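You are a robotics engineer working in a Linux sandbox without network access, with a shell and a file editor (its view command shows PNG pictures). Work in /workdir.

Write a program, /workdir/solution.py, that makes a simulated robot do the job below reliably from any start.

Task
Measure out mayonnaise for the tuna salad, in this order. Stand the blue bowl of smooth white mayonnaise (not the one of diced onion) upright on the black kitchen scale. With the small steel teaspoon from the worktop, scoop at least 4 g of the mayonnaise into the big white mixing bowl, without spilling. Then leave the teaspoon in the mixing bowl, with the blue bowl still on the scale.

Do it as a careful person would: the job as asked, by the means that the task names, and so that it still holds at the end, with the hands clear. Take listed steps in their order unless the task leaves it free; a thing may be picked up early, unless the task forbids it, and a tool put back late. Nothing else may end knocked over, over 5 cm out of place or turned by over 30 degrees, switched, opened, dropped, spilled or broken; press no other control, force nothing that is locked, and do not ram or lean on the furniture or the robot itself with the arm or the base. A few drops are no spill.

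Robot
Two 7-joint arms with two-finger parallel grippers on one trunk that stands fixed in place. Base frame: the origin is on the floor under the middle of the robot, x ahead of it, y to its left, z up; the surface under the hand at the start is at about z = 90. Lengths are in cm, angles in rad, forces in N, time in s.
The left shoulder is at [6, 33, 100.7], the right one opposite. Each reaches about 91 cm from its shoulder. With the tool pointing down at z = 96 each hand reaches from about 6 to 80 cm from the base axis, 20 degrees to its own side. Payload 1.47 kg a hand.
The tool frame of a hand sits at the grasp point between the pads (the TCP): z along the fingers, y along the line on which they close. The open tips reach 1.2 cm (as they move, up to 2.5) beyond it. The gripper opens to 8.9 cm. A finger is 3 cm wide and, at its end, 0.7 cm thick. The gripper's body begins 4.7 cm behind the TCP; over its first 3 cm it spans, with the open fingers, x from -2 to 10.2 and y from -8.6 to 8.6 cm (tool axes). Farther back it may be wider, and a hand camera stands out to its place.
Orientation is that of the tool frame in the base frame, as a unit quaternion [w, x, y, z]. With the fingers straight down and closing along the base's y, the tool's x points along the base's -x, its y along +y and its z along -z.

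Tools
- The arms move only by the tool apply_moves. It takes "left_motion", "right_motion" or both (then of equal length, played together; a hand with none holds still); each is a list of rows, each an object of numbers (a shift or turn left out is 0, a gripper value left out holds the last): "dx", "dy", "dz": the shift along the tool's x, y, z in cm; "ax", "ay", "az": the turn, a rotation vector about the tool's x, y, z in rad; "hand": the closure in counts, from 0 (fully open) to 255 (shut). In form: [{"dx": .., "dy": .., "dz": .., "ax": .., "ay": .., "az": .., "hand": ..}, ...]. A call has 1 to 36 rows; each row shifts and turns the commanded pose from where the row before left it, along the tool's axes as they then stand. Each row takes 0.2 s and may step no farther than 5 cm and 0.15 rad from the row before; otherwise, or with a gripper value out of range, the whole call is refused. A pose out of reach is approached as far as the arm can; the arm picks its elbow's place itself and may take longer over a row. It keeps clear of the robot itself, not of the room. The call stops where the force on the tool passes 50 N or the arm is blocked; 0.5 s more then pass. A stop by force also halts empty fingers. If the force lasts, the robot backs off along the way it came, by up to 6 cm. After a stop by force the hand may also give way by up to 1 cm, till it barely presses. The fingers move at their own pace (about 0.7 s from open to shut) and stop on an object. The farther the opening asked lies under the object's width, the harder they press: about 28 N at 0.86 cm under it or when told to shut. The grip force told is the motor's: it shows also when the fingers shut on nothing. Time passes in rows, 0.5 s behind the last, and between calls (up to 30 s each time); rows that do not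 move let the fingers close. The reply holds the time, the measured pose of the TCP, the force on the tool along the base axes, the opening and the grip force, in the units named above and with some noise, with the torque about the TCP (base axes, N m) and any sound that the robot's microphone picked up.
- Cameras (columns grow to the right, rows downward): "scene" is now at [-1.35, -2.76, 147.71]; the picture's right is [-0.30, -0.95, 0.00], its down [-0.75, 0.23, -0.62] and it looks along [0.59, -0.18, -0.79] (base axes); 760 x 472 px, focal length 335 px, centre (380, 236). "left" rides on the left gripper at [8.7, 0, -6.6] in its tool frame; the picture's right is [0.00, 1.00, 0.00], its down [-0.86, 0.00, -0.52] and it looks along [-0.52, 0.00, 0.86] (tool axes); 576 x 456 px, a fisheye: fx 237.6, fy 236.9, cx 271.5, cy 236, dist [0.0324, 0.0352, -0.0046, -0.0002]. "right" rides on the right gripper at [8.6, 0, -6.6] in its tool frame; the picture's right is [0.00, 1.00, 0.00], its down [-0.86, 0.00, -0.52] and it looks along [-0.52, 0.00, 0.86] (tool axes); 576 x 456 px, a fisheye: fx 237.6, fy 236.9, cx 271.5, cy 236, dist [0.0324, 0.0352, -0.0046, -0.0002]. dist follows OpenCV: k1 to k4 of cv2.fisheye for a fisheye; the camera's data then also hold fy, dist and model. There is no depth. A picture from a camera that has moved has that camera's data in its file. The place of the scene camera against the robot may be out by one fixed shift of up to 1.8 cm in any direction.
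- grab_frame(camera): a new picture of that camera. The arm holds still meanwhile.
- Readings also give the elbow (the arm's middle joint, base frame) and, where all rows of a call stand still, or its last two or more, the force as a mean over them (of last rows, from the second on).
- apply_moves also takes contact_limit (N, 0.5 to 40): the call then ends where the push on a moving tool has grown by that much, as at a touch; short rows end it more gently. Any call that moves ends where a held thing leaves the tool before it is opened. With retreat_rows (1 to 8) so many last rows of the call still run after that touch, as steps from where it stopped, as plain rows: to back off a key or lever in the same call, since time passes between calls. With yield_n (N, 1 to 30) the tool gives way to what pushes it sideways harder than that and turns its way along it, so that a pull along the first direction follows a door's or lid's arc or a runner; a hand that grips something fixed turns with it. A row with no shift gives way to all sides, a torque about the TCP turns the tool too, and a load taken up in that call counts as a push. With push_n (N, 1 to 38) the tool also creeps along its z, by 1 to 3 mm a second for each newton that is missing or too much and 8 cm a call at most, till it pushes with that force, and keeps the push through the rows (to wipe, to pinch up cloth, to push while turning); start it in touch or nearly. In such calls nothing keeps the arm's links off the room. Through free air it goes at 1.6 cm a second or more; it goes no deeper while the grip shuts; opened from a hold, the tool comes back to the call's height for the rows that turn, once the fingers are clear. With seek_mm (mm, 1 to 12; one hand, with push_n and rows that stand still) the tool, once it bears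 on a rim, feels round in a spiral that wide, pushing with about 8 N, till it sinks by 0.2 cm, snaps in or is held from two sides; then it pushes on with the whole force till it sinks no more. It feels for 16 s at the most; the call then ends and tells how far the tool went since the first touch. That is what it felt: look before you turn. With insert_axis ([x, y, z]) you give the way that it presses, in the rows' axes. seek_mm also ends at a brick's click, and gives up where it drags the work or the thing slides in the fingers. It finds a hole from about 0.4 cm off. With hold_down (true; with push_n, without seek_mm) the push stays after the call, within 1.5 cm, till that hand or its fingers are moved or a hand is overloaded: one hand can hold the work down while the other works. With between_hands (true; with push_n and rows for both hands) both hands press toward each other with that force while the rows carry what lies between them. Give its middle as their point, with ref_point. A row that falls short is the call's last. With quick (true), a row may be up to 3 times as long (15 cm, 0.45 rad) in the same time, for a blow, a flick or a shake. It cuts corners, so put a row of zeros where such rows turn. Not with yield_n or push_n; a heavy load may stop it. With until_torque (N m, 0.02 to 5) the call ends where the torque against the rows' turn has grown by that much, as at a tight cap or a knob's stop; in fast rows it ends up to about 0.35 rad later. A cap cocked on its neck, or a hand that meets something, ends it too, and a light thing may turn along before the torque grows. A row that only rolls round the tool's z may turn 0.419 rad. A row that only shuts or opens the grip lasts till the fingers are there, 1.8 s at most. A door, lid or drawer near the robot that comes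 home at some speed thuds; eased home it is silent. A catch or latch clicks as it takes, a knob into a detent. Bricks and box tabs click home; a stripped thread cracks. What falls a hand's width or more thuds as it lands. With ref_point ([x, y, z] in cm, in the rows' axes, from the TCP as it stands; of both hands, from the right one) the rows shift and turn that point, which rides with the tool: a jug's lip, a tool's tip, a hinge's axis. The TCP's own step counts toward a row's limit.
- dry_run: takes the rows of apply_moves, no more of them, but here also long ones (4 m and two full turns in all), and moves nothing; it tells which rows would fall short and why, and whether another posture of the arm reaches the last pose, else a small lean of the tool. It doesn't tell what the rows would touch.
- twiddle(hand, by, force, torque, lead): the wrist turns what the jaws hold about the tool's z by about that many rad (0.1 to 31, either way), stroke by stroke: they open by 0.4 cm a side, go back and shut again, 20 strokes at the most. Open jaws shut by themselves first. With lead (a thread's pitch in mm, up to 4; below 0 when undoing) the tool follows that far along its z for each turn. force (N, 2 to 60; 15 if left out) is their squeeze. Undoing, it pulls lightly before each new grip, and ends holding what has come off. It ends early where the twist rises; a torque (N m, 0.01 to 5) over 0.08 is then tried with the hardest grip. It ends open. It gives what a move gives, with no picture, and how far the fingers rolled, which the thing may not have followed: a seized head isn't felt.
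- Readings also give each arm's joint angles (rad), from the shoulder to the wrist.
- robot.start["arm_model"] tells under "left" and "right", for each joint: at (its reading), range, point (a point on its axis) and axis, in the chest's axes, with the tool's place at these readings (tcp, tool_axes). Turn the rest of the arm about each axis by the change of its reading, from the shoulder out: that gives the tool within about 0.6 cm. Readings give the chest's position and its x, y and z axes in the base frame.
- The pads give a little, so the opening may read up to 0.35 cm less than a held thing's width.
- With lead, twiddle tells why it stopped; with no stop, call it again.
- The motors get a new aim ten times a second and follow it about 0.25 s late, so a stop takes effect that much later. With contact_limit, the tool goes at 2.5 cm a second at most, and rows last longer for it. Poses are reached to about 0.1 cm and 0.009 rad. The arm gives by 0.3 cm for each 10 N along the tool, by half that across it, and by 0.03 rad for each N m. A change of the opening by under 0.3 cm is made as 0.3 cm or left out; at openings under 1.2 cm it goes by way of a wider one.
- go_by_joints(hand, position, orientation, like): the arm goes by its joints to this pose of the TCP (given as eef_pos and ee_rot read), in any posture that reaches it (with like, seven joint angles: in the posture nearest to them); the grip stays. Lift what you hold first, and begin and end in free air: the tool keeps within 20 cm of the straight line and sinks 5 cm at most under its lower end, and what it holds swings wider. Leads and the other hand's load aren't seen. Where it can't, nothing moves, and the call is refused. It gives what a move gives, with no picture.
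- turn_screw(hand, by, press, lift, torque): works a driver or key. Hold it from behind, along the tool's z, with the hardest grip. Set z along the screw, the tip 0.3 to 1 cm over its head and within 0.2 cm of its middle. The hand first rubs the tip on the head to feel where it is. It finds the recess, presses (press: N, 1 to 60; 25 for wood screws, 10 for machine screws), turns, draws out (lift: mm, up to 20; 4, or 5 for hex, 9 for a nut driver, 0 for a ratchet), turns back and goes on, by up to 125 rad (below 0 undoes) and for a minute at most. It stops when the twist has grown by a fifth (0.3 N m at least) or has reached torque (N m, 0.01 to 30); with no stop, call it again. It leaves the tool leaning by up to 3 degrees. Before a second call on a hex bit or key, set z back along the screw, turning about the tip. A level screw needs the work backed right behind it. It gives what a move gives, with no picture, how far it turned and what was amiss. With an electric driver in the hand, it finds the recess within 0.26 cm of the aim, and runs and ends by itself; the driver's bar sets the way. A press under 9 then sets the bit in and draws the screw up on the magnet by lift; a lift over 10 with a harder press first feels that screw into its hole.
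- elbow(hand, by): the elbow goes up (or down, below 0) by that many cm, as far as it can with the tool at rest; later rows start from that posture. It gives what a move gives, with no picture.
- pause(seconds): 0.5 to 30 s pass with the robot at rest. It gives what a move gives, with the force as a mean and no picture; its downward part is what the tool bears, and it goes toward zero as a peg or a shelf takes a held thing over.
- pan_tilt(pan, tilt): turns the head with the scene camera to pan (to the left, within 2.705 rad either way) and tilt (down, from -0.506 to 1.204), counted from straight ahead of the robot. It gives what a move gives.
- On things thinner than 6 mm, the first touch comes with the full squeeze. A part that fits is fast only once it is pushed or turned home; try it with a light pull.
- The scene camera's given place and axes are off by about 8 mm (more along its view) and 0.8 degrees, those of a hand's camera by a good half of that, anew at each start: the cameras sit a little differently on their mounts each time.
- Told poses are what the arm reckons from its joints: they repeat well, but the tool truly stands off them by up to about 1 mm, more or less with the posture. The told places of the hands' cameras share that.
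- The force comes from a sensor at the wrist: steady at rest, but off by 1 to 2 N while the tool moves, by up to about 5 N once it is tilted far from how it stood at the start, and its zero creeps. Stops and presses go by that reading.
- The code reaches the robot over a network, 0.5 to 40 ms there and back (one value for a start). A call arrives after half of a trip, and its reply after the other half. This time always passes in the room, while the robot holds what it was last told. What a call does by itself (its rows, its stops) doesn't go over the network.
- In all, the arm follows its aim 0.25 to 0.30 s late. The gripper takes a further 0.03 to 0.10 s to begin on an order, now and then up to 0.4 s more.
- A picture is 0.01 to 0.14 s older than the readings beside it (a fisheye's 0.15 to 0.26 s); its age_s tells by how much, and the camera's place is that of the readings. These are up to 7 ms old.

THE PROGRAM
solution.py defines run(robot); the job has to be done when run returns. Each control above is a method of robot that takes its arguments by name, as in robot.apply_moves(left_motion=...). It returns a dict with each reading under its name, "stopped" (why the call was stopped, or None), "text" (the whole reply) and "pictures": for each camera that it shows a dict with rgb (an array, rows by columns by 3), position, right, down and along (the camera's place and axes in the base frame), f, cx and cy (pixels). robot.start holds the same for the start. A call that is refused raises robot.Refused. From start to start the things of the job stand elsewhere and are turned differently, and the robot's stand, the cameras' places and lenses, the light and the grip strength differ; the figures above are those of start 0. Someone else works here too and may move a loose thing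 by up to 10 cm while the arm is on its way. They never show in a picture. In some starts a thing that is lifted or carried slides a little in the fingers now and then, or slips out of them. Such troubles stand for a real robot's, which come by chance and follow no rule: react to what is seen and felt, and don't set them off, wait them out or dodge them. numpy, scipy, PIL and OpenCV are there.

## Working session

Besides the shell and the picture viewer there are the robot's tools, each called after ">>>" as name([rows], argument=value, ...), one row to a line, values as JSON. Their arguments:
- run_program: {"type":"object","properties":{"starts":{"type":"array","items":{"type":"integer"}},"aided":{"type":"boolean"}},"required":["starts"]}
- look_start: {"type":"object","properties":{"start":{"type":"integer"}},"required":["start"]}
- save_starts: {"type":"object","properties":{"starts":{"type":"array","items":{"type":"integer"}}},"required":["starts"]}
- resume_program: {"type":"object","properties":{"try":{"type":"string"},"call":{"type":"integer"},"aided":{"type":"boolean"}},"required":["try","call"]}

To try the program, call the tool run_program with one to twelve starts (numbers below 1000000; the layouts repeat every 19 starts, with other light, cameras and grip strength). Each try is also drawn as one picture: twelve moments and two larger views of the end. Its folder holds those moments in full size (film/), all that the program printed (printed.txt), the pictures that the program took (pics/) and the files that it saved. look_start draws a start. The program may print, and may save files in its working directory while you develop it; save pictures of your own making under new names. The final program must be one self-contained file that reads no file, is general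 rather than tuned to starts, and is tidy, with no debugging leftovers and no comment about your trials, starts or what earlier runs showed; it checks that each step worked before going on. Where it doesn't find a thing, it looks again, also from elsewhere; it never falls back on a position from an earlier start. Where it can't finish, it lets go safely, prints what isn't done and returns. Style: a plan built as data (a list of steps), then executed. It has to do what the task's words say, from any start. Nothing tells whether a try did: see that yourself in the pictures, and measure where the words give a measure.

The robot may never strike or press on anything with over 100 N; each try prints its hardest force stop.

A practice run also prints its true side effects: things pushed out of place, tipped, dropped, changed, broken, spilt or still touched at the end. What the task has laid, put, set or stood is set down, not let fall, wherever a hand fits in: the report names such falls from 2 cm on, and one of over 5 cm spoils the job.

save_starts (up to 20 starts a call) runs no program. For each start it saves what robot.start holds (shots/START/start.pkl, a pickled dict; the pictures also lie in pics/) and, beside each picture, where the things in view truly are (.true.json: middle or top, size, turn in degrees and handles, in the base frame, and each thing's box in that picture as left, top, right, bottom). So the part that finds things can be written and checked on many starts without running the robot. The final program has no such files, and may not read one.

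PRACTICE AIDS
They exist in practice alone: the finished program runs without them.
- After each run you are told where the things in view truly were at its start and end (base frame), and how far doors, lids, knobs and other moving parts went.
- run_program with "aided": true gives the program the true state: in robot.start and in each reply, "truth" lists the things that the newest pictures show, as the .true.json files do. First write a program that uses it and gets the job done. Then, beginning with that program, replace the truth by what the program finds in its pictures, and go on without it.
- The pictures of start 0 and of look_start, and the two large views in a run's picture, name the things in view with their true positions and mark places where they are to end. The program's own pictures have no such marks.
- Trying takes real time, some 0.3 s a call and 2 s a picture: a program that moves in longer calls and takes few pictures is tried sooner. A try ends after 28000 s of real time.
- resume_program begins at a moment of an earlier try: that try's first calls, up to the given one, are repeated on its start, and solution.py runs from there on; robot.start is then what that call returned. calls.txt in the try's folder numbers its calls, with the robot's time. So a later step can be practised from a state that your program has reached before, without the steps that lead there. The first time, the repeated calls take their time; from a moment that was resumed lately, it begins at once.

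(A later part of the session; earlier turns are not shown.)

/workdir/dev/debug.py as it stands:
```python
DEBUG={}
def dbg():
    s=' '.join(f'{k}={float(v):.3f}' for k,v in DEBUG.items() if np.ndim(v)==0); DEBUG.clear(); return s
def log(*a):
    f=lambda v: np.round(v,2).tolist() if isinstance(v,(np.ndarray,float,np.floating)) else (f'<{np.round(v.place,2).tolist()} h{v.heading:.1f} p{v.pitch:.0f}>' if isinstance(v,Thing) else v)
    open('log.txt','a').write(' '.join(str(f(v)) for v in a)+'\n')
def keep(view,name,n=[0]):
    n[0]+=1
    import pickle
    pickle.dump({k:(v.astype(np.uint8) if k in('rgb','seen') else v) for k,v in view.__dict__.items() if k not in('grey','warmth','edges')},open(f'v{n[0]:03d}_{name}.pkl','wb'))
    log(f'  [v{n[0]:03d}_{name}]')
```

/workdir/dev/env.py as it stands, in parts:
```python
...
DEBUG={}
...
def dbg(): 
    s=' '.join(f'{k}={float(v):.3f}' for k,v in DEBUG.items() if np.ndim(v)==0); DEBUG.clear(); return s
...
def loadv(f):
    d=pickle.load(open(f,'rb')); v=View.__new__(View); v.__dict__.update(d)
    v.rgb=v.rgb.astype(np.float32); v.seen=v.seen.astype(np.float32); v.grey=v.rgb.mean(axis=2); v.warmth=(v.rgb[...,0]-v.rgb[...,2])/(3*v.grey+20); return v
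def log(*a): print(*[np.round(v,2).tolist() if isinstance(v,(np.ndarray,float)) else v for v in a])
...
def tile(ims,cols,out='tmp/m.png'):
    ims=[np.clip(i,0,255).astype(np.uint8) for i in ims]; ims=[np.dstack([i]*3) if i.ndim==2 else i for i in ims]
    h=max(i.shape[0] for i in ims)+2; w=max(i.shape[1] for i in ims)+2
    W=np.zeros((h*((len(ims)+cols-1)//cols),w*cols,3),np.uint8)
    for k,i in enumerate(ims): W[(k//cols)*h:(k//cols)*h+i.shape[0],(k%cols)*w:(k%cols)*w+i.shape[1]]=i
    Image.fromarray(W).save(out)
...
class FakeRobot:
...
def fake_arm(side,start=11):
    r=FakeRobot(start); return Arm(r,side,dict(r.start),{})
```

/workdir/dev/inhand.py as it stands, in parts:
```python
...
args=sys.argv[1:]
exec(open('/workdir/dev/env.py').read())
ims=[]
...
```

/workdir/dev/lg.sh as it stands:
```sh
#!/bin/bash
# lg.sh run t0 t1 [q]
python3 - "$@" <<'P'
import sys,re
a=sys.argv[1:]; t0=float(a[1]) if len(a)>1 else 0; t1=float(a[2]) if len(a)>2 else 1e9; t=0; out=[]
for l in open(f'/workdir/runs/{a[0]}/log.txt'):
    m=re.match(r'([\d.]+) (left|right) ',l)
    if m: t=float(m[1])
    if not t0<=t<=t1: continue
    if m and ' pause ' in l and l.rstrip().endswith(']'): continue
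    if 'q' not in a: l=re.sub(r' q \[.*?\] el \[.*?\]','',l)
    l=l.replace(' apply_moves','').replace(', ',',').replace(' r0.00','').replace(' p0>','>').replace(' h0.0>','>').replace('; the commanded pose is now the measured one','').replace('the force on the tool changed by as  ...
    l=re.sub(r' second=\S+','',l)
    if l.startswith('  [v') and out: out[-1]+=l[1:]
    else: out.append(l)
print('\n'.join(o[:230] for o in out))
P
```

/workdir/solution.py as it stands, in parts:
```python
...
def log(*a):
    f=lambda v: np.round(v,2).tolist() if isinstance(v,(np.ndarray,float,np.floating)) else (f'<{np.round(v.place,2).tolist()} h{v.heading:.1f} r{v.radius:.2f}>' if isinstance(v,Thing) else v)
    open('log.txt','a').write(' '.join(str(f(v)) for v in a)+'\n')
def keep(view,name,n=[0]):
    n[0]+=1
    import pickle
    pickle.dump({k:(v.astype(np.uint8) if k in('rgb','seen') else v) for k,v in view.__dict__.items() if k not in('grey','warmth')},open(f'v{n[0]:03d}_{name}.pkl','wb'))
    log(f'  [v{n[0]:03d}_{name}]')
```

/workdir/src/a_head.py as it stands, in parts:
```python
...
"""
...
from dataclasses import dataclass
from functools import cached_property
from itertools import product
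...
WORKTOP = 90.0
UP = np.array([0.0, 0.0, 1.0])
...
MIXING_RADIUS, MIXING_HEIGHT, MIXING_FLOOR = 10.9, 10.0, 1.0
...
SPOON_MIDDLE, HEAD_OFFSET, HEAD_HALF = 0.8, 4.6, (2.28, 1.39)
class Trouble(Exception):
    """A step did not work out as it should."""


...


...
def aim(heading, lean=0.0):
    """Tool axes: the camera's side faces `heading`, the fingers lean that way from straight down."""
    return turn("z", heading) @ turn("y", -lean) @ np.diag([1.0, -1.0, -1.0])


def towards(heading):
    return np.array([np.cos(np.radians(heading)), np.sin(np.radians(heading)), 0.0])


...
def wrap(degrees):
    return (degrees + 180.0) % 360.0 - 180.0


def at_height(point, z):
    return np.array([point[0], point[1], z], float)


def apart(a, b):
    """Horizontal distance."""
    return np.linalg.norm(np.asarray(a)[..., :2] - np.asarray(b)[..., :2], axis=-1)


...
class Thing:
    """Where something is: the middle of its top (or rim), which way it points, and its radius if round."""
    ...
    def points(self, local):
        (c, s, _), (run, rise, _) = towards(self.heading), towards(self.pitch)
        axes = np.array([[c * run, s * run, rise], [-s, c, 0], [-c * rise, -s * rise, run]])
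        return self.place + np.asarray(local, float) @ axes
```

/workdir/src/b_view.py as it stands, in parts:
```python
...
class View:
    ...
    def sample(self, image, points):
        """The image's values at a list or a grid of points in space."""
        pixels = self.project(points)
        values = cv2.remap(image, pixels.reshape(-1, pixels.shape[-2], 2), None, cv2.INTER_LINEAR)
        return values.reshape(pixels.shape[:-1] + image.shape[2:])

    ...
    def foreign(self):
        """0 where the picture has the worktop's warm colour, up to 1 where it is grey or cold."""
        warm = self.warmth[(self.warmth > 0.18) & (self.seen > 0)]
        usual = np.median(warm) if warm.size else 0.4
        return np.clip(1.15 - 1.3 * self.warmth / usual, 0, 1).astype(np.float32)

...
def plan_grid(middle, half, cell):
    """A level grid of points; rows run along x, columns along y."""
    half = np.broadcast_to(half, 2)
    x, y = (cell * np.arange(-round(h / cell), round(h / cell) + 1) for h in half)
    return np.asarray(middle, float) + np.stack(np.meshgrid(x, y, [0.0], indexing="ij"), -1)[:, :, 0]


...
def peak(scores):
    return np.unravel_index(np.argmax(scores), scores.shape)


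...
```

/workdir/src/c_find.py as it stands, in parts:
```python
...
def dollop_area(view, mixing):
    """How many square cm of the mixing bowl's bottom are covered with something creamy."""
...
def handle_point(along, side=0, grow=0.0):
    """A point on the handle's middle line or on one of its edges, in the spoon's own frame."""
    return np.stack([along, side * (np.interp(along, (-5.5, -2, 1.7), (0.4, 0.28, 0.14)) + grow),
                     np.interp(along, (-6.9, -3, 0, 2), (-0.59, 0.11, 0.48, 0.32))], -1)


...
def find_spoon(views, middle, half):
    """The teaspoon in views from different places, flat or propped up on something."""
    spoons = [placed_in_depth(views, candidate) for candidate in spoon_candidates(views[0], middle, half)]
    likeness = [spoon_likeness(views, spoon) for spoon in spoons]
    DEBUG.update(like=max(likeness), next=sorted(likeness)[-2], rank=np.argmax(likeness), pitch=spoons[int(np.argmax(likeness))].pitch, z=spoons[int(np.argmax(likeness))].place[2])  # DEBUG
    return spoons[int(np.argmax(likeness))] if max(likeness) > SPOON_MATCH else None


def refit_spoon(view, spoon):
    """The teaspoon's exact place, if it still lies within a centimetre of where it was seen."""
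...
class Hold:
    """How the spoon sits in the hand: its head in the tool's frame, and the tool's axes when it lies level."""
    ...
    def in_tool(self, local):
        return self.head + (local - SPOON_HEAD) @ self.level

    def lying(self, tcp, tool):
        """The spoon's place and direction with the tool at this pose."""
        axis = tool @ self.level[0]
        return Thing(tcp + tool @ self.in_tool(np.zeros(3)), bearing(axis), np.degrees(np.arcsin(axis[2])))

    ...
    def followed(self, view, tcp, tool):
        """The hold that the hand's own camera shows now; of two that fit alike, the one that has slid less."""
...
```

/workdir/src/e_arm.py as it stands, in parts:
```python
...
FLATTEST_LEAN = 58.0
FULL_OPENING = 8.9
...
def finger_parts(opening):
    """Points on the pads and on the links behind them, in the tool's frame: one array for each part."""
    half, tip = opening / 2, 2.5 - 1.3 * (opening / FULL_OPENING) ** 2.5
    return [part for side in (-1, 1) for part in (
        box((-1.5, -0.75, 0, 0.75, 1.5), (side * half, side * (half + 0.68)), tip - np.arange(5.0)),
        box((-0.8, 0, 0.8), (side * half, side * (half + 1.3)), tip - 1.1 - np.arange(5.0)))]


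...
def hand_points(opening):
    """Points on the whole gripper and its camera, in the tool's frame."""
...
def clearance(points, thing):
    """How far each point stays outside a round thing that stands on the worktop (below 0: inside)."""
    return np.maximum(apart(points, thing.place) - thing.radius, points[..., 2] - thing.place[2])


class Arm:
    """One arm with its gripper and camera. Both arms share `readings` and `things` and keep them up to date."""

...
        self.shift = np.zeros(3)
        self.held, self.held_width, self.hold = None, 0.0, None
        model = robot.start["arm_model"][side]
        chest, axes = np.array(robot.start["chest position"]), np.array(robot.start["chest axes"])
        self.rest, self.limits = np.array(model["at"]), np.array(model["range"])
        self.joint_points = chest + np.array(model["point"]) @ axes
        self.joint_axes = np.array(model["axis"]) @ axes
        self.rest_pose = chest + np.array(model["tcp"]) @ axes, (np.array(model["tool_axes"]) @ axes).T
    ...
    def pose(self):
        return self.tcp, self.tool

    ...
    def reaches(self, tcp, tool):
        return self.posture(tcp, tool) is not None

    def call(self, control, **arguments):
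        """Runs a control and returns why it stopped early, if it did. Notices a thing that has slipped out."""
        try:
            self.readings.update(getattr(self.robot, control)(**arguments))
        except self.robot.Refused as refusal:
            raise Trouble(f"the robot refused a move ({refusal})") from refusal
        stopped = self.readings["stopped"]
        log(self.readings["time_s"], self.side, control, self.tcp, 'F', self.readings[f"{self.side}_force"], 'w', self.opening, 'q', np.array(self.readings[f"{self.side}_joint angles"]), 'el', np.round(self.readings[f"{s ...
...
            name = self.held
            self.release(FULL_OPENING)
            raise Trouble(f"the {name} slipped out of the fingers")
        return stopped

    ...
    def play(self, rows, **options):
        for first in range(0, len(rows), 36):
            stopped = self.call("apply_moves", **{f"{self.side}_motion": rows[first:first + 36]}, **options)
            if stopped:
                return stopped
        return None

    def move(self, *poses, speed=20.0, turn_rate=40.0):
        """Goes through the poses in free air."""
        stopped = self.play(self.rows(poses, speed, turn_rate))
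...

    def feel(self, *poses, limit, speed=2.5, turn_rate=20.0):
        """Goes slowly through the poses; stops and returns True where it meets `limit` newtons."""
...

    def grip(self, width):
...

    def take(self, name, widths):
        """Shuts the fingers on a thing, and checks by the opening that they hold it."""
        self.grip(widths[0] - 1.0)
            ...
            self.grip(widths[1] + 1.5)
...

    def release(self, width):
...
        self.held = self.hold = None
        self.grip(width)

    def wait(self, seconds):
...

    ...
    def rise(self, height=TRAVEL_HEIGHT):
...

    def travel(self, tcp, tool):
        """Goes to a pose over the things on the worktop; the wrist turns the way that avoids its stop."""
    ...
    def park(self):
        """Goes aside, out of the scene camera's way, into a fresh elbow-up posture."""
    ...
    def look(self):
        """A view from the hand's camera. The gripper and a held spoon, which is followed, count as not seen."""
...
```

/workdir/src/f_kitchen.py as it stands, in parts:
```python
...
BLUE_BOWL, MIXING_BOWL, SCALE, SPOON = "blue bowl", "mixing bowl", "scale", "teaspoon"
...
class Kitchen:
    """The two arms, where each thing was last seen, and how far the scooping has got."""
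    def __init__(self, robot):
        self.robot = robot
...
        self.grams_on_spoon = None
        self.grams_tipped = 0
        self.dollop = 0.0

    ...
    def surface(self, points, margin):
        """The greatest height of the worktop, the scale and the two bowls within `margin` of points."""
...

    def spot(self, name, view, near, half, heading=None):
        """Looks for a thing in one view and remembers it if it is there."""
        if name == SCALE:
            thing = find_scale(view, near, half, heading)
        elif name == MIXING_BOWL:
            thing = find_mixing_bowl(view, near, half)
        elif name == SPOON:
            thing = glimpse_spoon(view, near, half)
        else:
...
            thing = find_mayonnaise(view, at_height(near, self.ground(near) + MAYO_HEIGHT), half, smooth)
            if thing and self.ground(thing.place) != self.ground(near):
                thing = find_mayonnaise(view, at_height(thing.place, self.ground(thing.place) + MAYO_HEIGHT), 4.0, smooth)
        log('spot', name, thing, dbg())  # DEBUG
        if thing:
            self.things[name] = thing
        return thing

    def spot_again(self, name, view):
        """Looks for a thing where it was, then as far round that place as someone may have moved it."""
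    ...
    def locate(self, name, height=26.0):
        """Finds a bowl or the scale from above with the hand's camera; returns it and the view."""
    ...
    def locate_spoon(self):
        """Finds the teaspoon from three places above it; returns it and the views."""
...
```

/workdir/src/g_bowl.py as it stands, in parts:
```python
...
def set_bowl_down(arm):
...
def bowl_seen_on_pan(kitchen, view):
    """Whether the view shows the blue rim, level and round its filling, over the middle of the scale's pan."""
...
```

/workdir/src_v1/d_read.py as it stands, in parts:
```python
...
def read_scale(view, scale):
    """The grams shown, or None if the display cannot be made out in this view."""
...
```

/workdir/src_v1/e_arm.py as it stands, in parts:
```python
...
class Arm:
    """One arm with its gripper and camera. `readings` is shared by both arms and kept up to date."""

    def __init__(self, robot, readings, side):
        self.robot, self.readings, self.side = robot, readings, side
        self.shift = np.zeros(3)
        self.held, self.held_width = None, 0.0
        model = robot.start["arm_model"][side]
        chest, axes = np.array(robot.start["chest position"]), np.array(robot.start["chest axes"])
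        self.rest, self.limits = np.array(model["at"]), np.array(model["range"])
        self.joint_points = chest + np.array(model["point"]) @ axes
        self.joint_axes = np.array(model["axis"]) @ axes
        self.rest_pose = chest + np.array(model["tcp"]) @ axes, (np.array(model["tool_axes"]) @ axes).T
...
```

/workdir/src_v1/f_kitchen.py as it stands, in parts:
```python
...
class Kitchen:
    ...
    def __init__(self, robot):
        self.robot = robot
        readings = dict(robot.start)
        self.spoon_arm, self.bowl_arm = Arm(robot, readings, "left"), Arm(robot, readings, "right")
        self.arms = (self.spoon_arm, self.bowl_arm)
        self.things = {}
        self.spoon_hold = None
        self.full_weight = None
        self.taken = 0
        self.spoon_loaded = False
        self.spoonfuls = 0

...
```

```bash
cd /workdir && cat > src/h_spoon.py <<'E'
# ---------------------------------------------------------------------------- picking up the teaspoon

SPOON_LEAN, SPOON_OPENING = 45.0, 2.6


class Surroundings:
    """A plan of the worktop round the spoon: how far each place is from other things and from the edge."""

    def __init__(self, kitchen, views):
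        self.cell, spoon = 0.5, kitchen.things[SPOON]
        self.grid = plan_grid(at_height(spoon.place, WORKTOP), 60.0, self.cell)
        seen = np.array([view.sample(view.seen, self.grid) > 0.9 for view in views])
        bare = (seen & np.array([view.sample(view.foreign(), self.grid) < 0.65 for view in views])).any(axis=0)
        for point in spoon.points(handle_point(np.arange(-7.0, 7.0))):
            bare |= apart(self.grid, point) < 2.2
        bare = ndimage.binary_opening(ndimage.binary_closing(bare), iterations=2) & (kitchen.surface(self.grid, 0) == WORKTOP)
        worktop = np.zeros(bare.shape, np.uint8)
        if bare.any():
            cv2.fillConvexPoly(worktop, cv2.convexHull(cv2.findNonZero(bare.astype(np.uint8))), 1)
        strange = (worktop > 0) & seen.any(axis=0) & ~bare & (kitchen.surface(self.grid, 3.0) == WORKTOP)
        self.from_strange = ndimage.distance_transform_edt(~ndimage.binary_opening(strange, iterations=4)) * self.cell
        self.from_anything = ndimage.distance_transform_edt(bare) * self.cell

    def room_at(self, points):
        """The distance from points to the nearest thing other than the scale and the two bowls."""
        cells = (points - self.grid[0, 0])[..., :2] / self.cell
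        return ndimage.map_coordinates(self.from_strange, cells.T, order=1, mode="nearest")

    def free_spot(self, near, shoulder):
        """The nearest place in easy reach where the spoon can be turned right round."""
        awkward = np.maximum(np.abs(apart(self.grid, shoulder) - 52) - 7, 0)
        best = peak(np.minimum(self.from_anything, 11.5) - 0.1 * apart(self.grid, near) - 0.5 * awkward)
        if self.from_anything[best] < 7:
            raise Trouble("there is no room to turn the teaspoon")
        return self.grid[best]


@dataclass
class Pinch:
    """A way to take the handle: where along it, with what lean, and whether the camera faces away from the head."""
    along: float
    lean: float
    flip: float = 0.0

    def plan(self, kitchen):
        """The tool's pose with the pads as far down beside the handle as the ground allows, and how far that is."""
        spoon = kitchen.things[SPOON]
        tool = aim(spoon.heading + self.flip, self.lean)
        fingers = np.vstack(finger_parts(0.8) + finger_parts(SPOON_OPENING)) @ tool.T
        tcp = spoon.points(handle_point(self.along)) - fingers[fingers[:, 2] < fingers[:, 2].min() + 0.01].mean(axis=0)
        depth = min(1.1, ((tcp + fingers)[:, 2] - kitchen.surface(tcp + fingers, 0.4)).min() - 0.08)
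        return tcp - depth * UP, tool, depth

    def possible(self, kitchen, surroundings):
        arm, (tcp, tool, depth) = kitchen.spoon_arm, self.plan(kitchen)
        hand = tcp + hand_points(SPOON_OPENING) @ tool.T
        return (depth > 0.45 and (hand[:, 2] > kitchen.surface(hand, 0.8)).all()
                and ((hand[:, 2] > WORKTOP + 8) | (surroundings.room_at(hand) > 1.5)).all()
                and arm.reaches(tcp, tool) and arm.reaches(tcp + 3.5 * UP, tool))


def spoon_still_there(kitchen):
    spoon = refit_spoon(kitchen.spoon_arm.look(), kitchen.things[SPOON])
    log('refit', spoon, dbg())  # DEBUG
    if not spoon:
        raise Trouble("the teaspoon is no longer where it was")
    kitchen.things[SPOON] = spoon


def pinch_spoon(kitchen, pinch):
    arm = kitchen.spoon_arm
    arm.grip(SPOON_OPENING)
    tcp, tool, _ = pinch.plan(kitchen)
    arm.travel(tcp + 3.5 * UP, tool)
    spoon_still_there(kitchen)
    tcp, tool, depth = pinch.plan(kitchen)
    log('pinch', pinch, depth)  # DEBUG
    if arm.feel((tcp + 2 * UP, tool), (tcp, tool), limit=4) and arm.tcp[2] > tcp[2] + depth - 0.3:
        raise Trouble("a finger met something beside the teaspoon")
    spoon_still_there(kitchen)
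    arm.take(SPOON, (0.35, 1.2))
    arm.hold = Hold.of(kitchen.things[SPOON], *arm.pose)


def carry_spoon(kitchen, head_place, heading):
    """Takes the spoon, level, to a place, no higher than is needed to clear what stands in between."""
    arm = kitchen.spoon_arm
    (start, start_tool), (goal, goal_tool) = arm.pose, arm.hold.pose(head_place, heading)
    body = np.vstack([hand_points(arm.opening), arm.hold.in_tool(SPOON_OUTLINE[0] - 0.8 * UP)])
    twist = Rotation.from_matrix(start_tool.T @ goal_tool).as_rotvec()
    height = 0.0
    for share in np.linspace(0, 1, 25):
        tcp, tool = start + share * (goal - start), start_tool @ Rotation.from_rotvec(share * twist).as_matrix()
        height = max(height, (kitchen.surface(tcp + body @ tool.T, 1.5) + 1.2 - body @ tool[2]).max())
    arm.move((at_height(start, max(height, start[2])), start_tool), (at_height(goal, max(height, goal[2])), goal_tool),
             (goal, goal_tool), speed=10.0)


def lay_spoon_down(arm, height):
    arm.feel((at_height(arm.tcp, height), arm.tool), limit=2.5, speed=1.5)
    arm.release(SPOON_OPENING)
    arm.move((arm.tcp - 4 * arm.tool[:, 2], arm.tool), speed=5.0)


def lay_spoon_below(kitchen):
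    """Lays the spoon on whatever is under it."""
    arm = kitchen.spoon_arm
    underside = arm.hold.lying(*arm.pose).points([(-6.9, 0, -0.8), (0, 0, 0.2), (HEAD_OFFSET, 0, -0.8), (6.9, 0, 0)])
    lay_spoon_down(arm, arm.tcp[2] - (underside[:, 2] - kitchen.surface(underside, 0)).min())


def turn_spoon(kitchen, surroundings):
    """Lays the spoon flat on a free spot, with its handle toward the arm."""
    arm, spoon = kitchen.spoon_arm, kitchen.things[SPOON]
    flips = (0, 180) if abs(wrap(spoon.heading - arm.outward(spoon.place))) < 135 else (180, 0)
    pinches = (Pinch(along, lean + (-spoon.pitch if flip else spoon.pitch), flip)
               for along, lean, flip in product((-1.5, -3.0, 0.0, -4.5), (0, 10, -10, 20, -20, 35), flips))
    pinch = next((pinch for pinch in pinches if pinch.possible(kitchen, surroundings)), None)
    if pinch is None:
        raise Trouble("the fingers cannot get at the teaspoon")
    spot = surroundings.free_spot(spoon.place, arm.shoulder) + 2.2 * UP
    outward = arm.outward(spot)
    wrist = [wrap(heading + pinch.flip - outward) for heading in (spoon.heading, outward - (45 if pinch.flip else 25))]
    turning = [(Thing(spot, heading).points(SPOON_HEAD), heading) for heading in outward - pinch.flip + np.linspace(*wrist, 6)]
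    log('turn spoon', pinch, spot, wrist)  # DEBUG
    pinch_spoon(kitchen, pinch)
    try:
        carry_spoon(kitchen, *turning[0])
        arm.move(*[arm.hold.pose(*place) for place in turning], speed=8.0)
    finally:
        if arm.held:
            lay_spoon_below(kitchen)


def pick_up_spoon(kitchen):
    """Takes the end of the handle, the fingers slanting along it; turns the spoon first if it lies badly for that."""
    arm = kitchen.spoon_arm
    kitchen.bowl_arm.park()
    arm.grip(FULL_OPENING)
    spoon, views = kitchen.locate_spoon()
    surroundings = Surroundings(kitchen, views)
    pinch = Pinch(-4.0, min(SPOON_LEAN + spoon.pitch, FLATTEST_LEAN - 3))
    if abs(wrap(spoon.heading - arm.outward(spoon.place))) < 100 and spoon.pitch < 16 and pinch.possible(kitchen, surroundings):
        pinch_spoon(kitchen, pinch)
        kitchen.spoon_in_use = True
        arm.move((arm.tcp + 3 * UP, arm.tool), speed=6.0)
    else:
        turn_spoon(kitchen, surroundings)


def spoon_in_hand(kitchen):
    if kitchen.spoon_arm.held:
        kitchen.spoon_arm.look()
    return kitchen.spoon_arm.held == SPOON


E
cat > src/i_scoop.py <<'E'
# ---------------------------------------------------------------------------- scooping

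GRAMS_WANTED = 4
GRAMS_SPARE = 3  # for the film that stays on the spoon and the display's rounding
DOLLOP_WANTED = 7.0  # square cm
CARRY_HEIGHT = WORKTOP + MIXING_HEIGHT + 2.4
# The spoon's head through the blue bowl: cm forward of its middle, cm over its rim, degrees of dip.
SCOOP_STROKE = ((-1.4, 3.0, 55), (-1.4, 0.5, 55), (-1.3, -1.8, 55), (0.3, -2.2, 30), (0.5, -0.6, 15), (0.4, 1.8, 0))


def scooping_heading(kitchen):
    return kitchen.spoon_arm.outward(kitchen.things[BLUE_BOWL].place) - 22


def scoop_stroke(kitchen):
    bowl, heading = kitchen.things[BLUE_BOWL], scooping_heading(kitchen)
    return [kitchen.spoon_arm.hold.pose(bowl.place + forward * towards(heading) + over * UP, heading, dip)
            for forward, over, dip in SCOOP_STROKE]


def weigh(kitchen):
    """Reads the scale with the spoon held level over the blue bowl; None if no view shows the digits."""
    arm = kitchen.spoon_arm
    for swivel, height in ((0, 2.5), (-25, 2.5), (-25, 6.0), (10, 6.0), (-45, 3.0)):
        carry_spoon(kitchen, kitchen.things[BLUE_BOWL].place + height * UP, scooping_heading(kitchen) + swivel)
        view = arm.look()
        scale = kitchen.spot_again(SCALE, view)
        grams = scale and read_scale(view, scale)
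        log('weight', grams, dbg())  # DEBUG
        if grams:
            return grams
    return None


def look_into_blue_bowl(kitchen):
    if not bowl_seen_on_pan(kitchen, kitchen.spoon_arm.look()):
        raise Setback("the blue bowl is no longer on the middle of the scale")


def fill_spoon(kitchen):
    arm, heading = kitchen.spoon_arm, scooping_heading(kitchen)
    carry_spoon(kitchen, kitchen.things[BLUE_BOWL].place - 7.5 * towards(heading) + 2.5 * UP, heading)
    look_into_blue_bowl(kitchen)
    before = weigh(kitchen)
    arm.move(scoop_stroke(kitchen)[0], speed=12.0)
    look_into_blue_bowl(kitchen)
    stroke = scoop_stroke(kitchen)
    kitchen.grams_on_spoon = 0
    if arm.feel(*stroke, limit=4, speed=2.0, turn_rate=17.0):
        arm.move((arm.tcp + 4.5 * UP, arm.tool), stroke[-1], speed=3.0, turn_rate=17.0)
    arm.wait(1.5)
    after = weigh(kitchen)
    if before and after:
        kitchen.grams_on_spoon = before - after


def carry_spoon_over_mixing_bowl(kitchen):
    arm = kitchen.spoon_arm
    for _ in range(3):
        place = kitchen.things[MIXING_BOWL].place
        heading = arm.outward(place)
        carry_spoon(kitchen, at_height(place - 4 * towards(heading), CARRY_HEIGHT), heading)
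        mixing = kitchen.spot_again(MIXING_BOWL, arm.look())
        if not mixing:
            arm.park()
            kitchen.locate(MIXING_BOWL, 32.0)
            kitchen.bowl_arm.park()
        elif apart(mixing.place, place) < 2.5:
            return mixing
    raise Trouble("the mixing bowl is no longer where it was")


def tipping_poses(arm, mixing):
    """From level to just past upright in the mixing bowl, by a half turn of the wrist that the arm can make."""
    outward = arm.outward(mixing.place)
    dip = max(2 * arm.hold.lean - 98, arm.hold.lean - FLATTEST_LEAN)
    for short, swivel, way in product((2.3, 4.0, 5.5), (0, -20, 20), (1, -1)):
        spot = mixing.place - short * towards(outward) + 1.2 * towards(outward + 90)
        poses = [arm.hold.pose(at_height(spot, CARRY_HEIGHT - 4.2 * share), outward + swivel, dip * share, way * 180 * share)
                 for share in np.linspace(0, 1, 10)]
        if arm.would_reach(poses):
            log('tipping', short, swivel, way)  # DEBUG
            return poses
    raise Trouble("the mixing bowl is out of reach")


def empty_spoon(kitchen):
    """Lets the mayonnaise slide off the upright spoon, shakes off the rest, and looks at what lies below."""
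    arm = kitchen.spoon_arm
    mixing = carry_spoon_over_mixing_bowl(kitchen)
    poses = tipping_poses(arm, mixing)
    arm.move(*poses, speed=10.0)
    arm.wait(3.0)
    up, down = (dict(zip(("dx", "dy", "dz"), map(float, rise * arm.tool[2]))) for rise in (7, -7))
    for _ in range(2):
        arm.play([up, down] * 4 + [{}] * 4, quick=True)
    arm.look()  # DEBUG
    aside = 4.5 * towards(arm.outward(mixing.place) - 100)
    arm.move(*poses[-2::-1], (poses[0][0] + aside, poses[0][1]), speed=10.0)
    view = arm.look()
    kitchen.dollop = dollop_area(view, kitchen.spot_again(MIXING_BOWL, view) or mixing)
    log('dollop', kitchen.dollop); DEBUG.clear()  # DEBUG
    kitchen.grams_tipped += kitchen.grams_on_spoon
    kitchen.grams_on_spoon = None


def scoop_mayonnaise(kitchen):
    if not kitchen.spoon_arm.held:
        kitchen.grams_on_spoon = kitchen.grams_on_spoon and 0
        raise Setback("the teaspoon has to be picked up again")
    if kitchen.grams_on_spoon is None:
        fill_spoon(kitchen)
    empty_spoon(kitchen)


def enough_scooped(kitchen):
    """The scale and the dollop's size both say so, or one of them by a wide margin."""
    shares = kitchen.grams_tipped / (GRAMS_WANTED + GRAMS_SPARE), kitchen.dollop / DOLLOP_WANTED
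    return kitchen.grams_on_spoon is None and (min(shares) >= 1 or max(shares) >= 2.5)


def leave_spoon(kitchen):
    """Rests the spoon's head on the mixing bowl's bottom, its handle close over the wall, and lets go."""
    arm = kitchen.spoon_arm
    if not arm.held:
        raise Setback("the teaspoon has to be picked up again")
    mixing = carry_spoon_over_mixing_bowl(kitchen)
    heading = arm.outward(mixing.place)
    head_place = at_height(mixing.place + 2.2 * towards(heading - 15), WORKTOP + MIXING_FLOOR + 0.8)
    tcp, tool = arm.hold.pose(head_place, heading, 26.0)
    arm.move((tcp + 6 * UP - 1.5 * towards(heading), tool), (tcp + 2.5 * UP, tool), speed=8.0)
    arm.look()
    tcp, tool = arm.hold.pose(head_place, heading, 26.0)
    arm.move((tcp + 2 * UP, tool), speed=8.0)
    lay_spoon_down(arm, tcp[2])


def spoon_lies_in_mixing_bowl(kitchen):
    if kitchen.spoon_arm.held:
        return False
    kitchen.spoon_arm.rise()
    kitchen.spoon_arm.grip(FULL_OPENING)
    spoon, views = kitchen.locate_spoon()
    mixing = kitchen.spot_again(MIXING_BOWL, views[0])
    return mixing is not None and clearance(spoon.points(SPOON_HEAD), mixing) < -3


E
cat > src/z_plan.py <<'E'
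# ---------------------------------------------------------------------------- the plan

@dataclass
class Step:
    """`action` is repeated, `attempts` times at the most, until `check` finds the goal reached."""
    goal: str
    action: Callable
    check: Callable
    attempts: int


PLAN = [
    Step("find the scale, both bowls and the teaspoon", survey, all_found, 2),
    Step("stand the blue bowl on the scale", stand_bowl_on_scale, bowl_stands_on_scale, 7),
    Step("pick up the teaspoon", pick_up_spoon, spoon_in_hand, 10),
    Step("scoop at least 4 g of mayonnaise into the mixing bowl", scoop_mayonnaise, enough_scooped, 10),
    Step("leave the teaspoon in the mixing bowl", leave_spoon, spoon_lies_in_mixing_bowl, 4),
    Step("have the blue bowl still on the scale", stand_bowl_on_scale, bowl_stands_on_scale, 3),
]


def execute(plan, kitchen):
    """Works through the plan, from its top again after a setback; returns the steps that are not done."""
    index, attempts = 0, Counter()
    while index < len(plan) and attempts[index] <= plan[index].attempts:
        step, following = plan[index], index
        try:
            if step.check(kitchen):
                index += 1
                continue
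            if attempts[index] < step.attempts:
                step.action(kitchen)
        except Trouble as trouble:
            print(f"While trying to {step.goal}: {trouble}.")
            log('TROUBLE', trouble)  # DEBUG
            kitchen.robot.grab_frame(camera='scene')  # DEBUG
            if 'not found' in str(trouble): break  # DEBUG
            following = 0 if isinstance(trouble, Setback) else index
        attempts[index] += 1
        index = following
    return plan[index:]


def clear_hands(kitchen):
    """Sets down whatever is still held and takes both hands aside."""
    for arm in kitchen.arms:
        try:
            if arm.held == BLUE_BOWL:
                set_bowl_down(arm)
            elif arm.held == SPOON:
                lay_spoon_below(kitchen)
            arm.park()
        except Trouble as trouble:
            print(f"While clearing the {arm.side} hand: {trouble}.")


def run(robot):
    kitchen = Kitchen(robot)
    not_done = execute(PLAN, kitchen)
    clear_hands(kitchen)
    if not_done:
        print("Not done: " + "; ".join(step.goal for step in not_done) + ".")
    else:
        print(f"Done: {kitchen.grams_tipped} g by the scale, covering {kitchen.dollop:.0f} square cm of the mixing bowl.")
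E
python3 - <<'E'
p='/workdir/src/a_head.py'; s=open(p).read()
s=s.replace("from dataclasses import dataclass\n","from collections import Counter\nfrom collections.abc import Callable\nfrom dataclasses import dataclass\n")
s=s.replace('''    """A step did not work out as it should."""
''','''    """A step did not work out as it should."""


class Setback(Trouble):
    """What an earlier step had achieved no longer holds."""
''')
open(p,'w').write(s)
p='/workdir/src/e_arm.py'; s=open(p).read()
s=s.replace('''`readings` is shared by both arms and kept up to date."""

    def __init__(self, robot, readings, side):
        self.robot, self.readings, self.side = robot, readings, side''','''Both arms share `readings` and `things` and keep them up to date."""

    def __init__(self, robot, side, readings, things):
        self.robot, self.side, self.readings, self.things = robot, side, readings, things''')
s=s.replace('''        self.held = self.hold = None
''','''        self.things[self.held] = self.hold.lying(*self.pose) if self.hold else Thing(self.tcp)
        self.held = self.hold = None
''')
s=s.replace("if self.held and self.opening < self.held_width - 0.55:","if self.held and self.opening < max(self.held_width - 0.9, 0.15):")
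open(p,'w').write(s)
p='/workdir/src/f_kitchen.py'; s=open(p).read()
s=s.replace('''        readings = dict(robot.start)
        self.spoon_arm, self.bowl_arm = Arm(robot, readings, "left"), Arm(robot, readings, "right")
        self.arms = (self.spoon_arm, self.bowl_arm)
        self.things = {}
        self.scoops = 0
''','''        self.things, readings = {}, dict(robot.start)
        self.arms = self.spoon_arm, self.bowl_arm = [Arm(robot, side, readings, self.things) for side in ("left", "right")]
        self.spoon_in_use = False
''')
s=s.replace("smooth = not (self.scoops or self.spoon_arm.held)","smooth = not self.spoon_in_use")
open(p,'w').write(s)
p='/workdir/src/i_scoop.py'; s=open(p).read()
s=s.replace('''    if kitchen.grams_on_spoon is None:
        fill_spoon''','''    kitchen.bowl_arm.park()
    if kitchen.grams_on_spoon is None:
        fill_spoon''')
open(p,'w').write(s)
p='/workdir/dev/env.py'; s=open(p).read()
s=s.replace("Arm(r,dict(r.start),side)","Arm(r,side,dict(r.start),{})")
open(p,'w').write(s)
p='/workdir/dev/debug.py'; s=open(p).read()
s=s.replace("('grey','warmth')","('grey','warmth','edges')").replace("r{v.radius:.2f}>","p{v.pitch:.0f}>")
open(p,'w').write(s)
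E
sed -i "s/replace(' r0.00','')/replace(' r0.00','').replace(' p0>','>').replace(' h0.0>','>')/" dev/lg.sh
cat > tmp/a.py <<'E'
exec(open('dev/env.py').read())
def V(d,*ns): return [loadv(glob.glob(f'runs/{d}/v{n:03d}_*.pkl')[0]) for n in ns]
for d,ns,sp in (('011_start6',range(33,41),Thing(np.array([50.5,25.54,90.8]),-34.1)),('011_start5',range(16,24),Thing(np.array([56.66,24.26,90.8]),-54.7)),('010_start11',range(15,23),Thing(np.array([50.2,24.3,90.8]),-36))):
    vs=V(d,*ns); t=time.time(); sp=refit_spoon(vs[0],sp); print(sp,dbg(),time.time()-t)
    h=Hold.of(sp,vs[1].tcp,vs[1].tool); print(h.head,h.lean)
    for v in vs[1:]:
        t=time.time(); h=h.followed(v,v.tcp,v.tool)
    print(time.time()-t)
k=Kitchen(FakeRobot(1)); vs=V('011_start1',25,23,24)
k.things.update({SCALE:Thing(np.array([44,11,91.8])),BLUE_BOWL:Thing(np.array([45.5,10.9,96.5])),MIXING_BOWL:Thing(np.array([39,-15.5,100]))})
k.things[SPOON]=find_spoon(vs,np.array([41,25,90.]),13.); print(k.things[SPOON],dbg())
S=Surroundings(k,vs); P=Pinch(-4.0,55); print(P.plan(k),P.possible(k,S),S.free_spot(k.things[SPOON].place,k.spoon_arm.shoulder))
tile([S.from_strange*15,S.from_anything*15,vs[0].sample(vs[0].rgb,S.grid)],3)
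E
python3 tmp/a.py
```

```text
Thing(place=array([50.5 , 25.54, 90.8 ]), heading=-34.1, pitch=0.0, radius=0.0) match=0.541 0.061951398849487305
[4.88229522 0.05301552 8.33771169] 44.960761714316476
   hold [0.1, 0.6, -0.6, 0.0, 0.09] 0.52 0.34 [4.89, 0.06, 8.47] 45.56
   hold [-0.1, 3.4, 0.3, 0.0, 0.03] 0.51 0.09 [4.43, -0.02, 8.74] 48.96
   hold [-0.15, 4.0, 0.6, -0.1, -0.03] 0.62 0.34 [3.77, -0.08, 9.05] 52.96
   hold [0.15, -4.8, 0.6, 0.0, 0.0] 0.42 0.3 [4.44, -0.17, 8.73] 48.16
   hold [-0.3, 4.0, 0.0, 0.0, 0.06] 0.49 0.21 [3.78, -0.22, 8.86] 52.16
   hold [0.05, 0.0, -0.6, -0.05, -0.15] 0.56 0.12 [3.77, 0.01, 8.93] 52.16
   hold [-0.2, 3.2, -2.1, 0.0, 0.12] 0.6 0.2 [3.26, 0.2, 9.03] 55.35
0.13137531280517578
Thing(place=array([56.58, 24.26, 90.8 ]), heading=-54.38, pitch=0.0, radius=0.0) match=0.444 0.04363203048706055
[4.71875154e+00 1.92201395e-03 8.21377493e+00] 45.25888473810485
   hold [-0.0, -0.6, 0.0, -0.15, 0.03] 0.45 0.42 [4.68, -0.03, 8.26] 44.66
   hold [-0.0, 0.0, 0.0, 0.0, 0.0] 0.47 0.47 [4.68, -0.03, 8.26] 44.66
   hold [0.1, 1.4, -0.3, 0.05, 0.0] 0.47 0.43 [4.63, 0.02, 8.44] 46.06
   hold [-0.05, -2.0, 0.0, 0.0, -0.03] 0.51 0.38 [4.81, 0.05, 8.2] 44.06
   hold [-0.05, 0.0, 0.0, 0.05, 0.03] 0.41 0.39 [4.81, 0.02, 8.13] 44.06
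   hold [-0.45, 0.0, -1.2, 0.0, 0.06] 0.37 0.14 [4.49, 0.12, 7.81] 44.05
   hold [0.05, 4.6, 0.6, 0.0, -0.06] 0.42 0.19 [4.04, 0.1, 8.28] 48.66
0.11124014854431152
Thing(place=array([50.08, 24.38, 90.8 ]), heading=-35.36, pitch=0.0, radius=0.0) match=0.504 0.04794645309448242
[ 4.82470997 -0.04246178  8.27807672] 44.886545287597954
   hold [-0.0, 0.0, 0.0, 0.0, 0.0] 0.44 0.44 [4.82, -0.04, 8.28] 44.89
   hold [-0.0, 0.0, 0.0, 0.0, 0.0] 0.5 0.5 [4.82, -0.04, 8.28] 44.89
   hold [0.05, 0.6, 0.0, -0.05, 0.0] 0.56 0.53 [4.76, -0.04, 8.41] 45.49
   hold [-0.0, -0.8, 0.0, 0.05, 0.0] 0.57 0.49 [4.88, -0.04, 8.29] 44.69
   hold [0.05, 0.0, 0.0, 0.0, 0.0] 0.54 0.54 [4.92, -0.04, 8.33] 44.69
   hold [0.2, 0.0, 0.0, 0.0, -0.06] 0.49 0.3 [5.06, 0.01, 8.47] 44.69
   hold [-0.25, 0.0, 0.0, -0.05, 0.0] 0.61 0.27 [4.85, 0.02, 8.33] 44.69
0.1002662181854248
Thing(place=array([40.7037044, 21.4874164, 91.5253375]), heading=np.float64(-46.91193669717149), pitch=np.float64(12.551551087080192), radius=0.0) like=0.468 next=0.276 rank=0.000 pitch=12.552 z=91.525
(array([37.23738227, 25.19315618, 92.74086288]), array([[ 0.39182248, -0.73030461,  0.55958049],
       [-0.41888552, -0.68312164, -0.59823051],
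       [ 0.81915204,  0.        , -0.57357644]]), np.float64(0.5082392617666028)) True [51.2037044 30.9874164 90.       ]
```

```bash
cd /workdir && wc -l src/*.py && cat dev/build.sh
```

```text
  110 src/a_head.py
  130 src/b_view.py
  314 src/c_find.py
   67 src/d_read.py
  238 src/e_arm.py
  127 src/f_kitchen.py
  135 src/g_bowl.py
  156 src/h_spoon.py
  148 src/i_scoop.py
   64 src/z_plan.py
 1489 total
#!/bin/bash
cd /workdir
if [ "$1" = final ]; then cat src/*.py | grep -v '# DEBUG$' > solution.py
else (cat src/*.py; cat dev/debug.py; [ -n "$1" ] && cat "$1") > solution.py; fi
python3 -c "import ast;ast.parse(open('solution.py').read())"; wc -l solution.py
```

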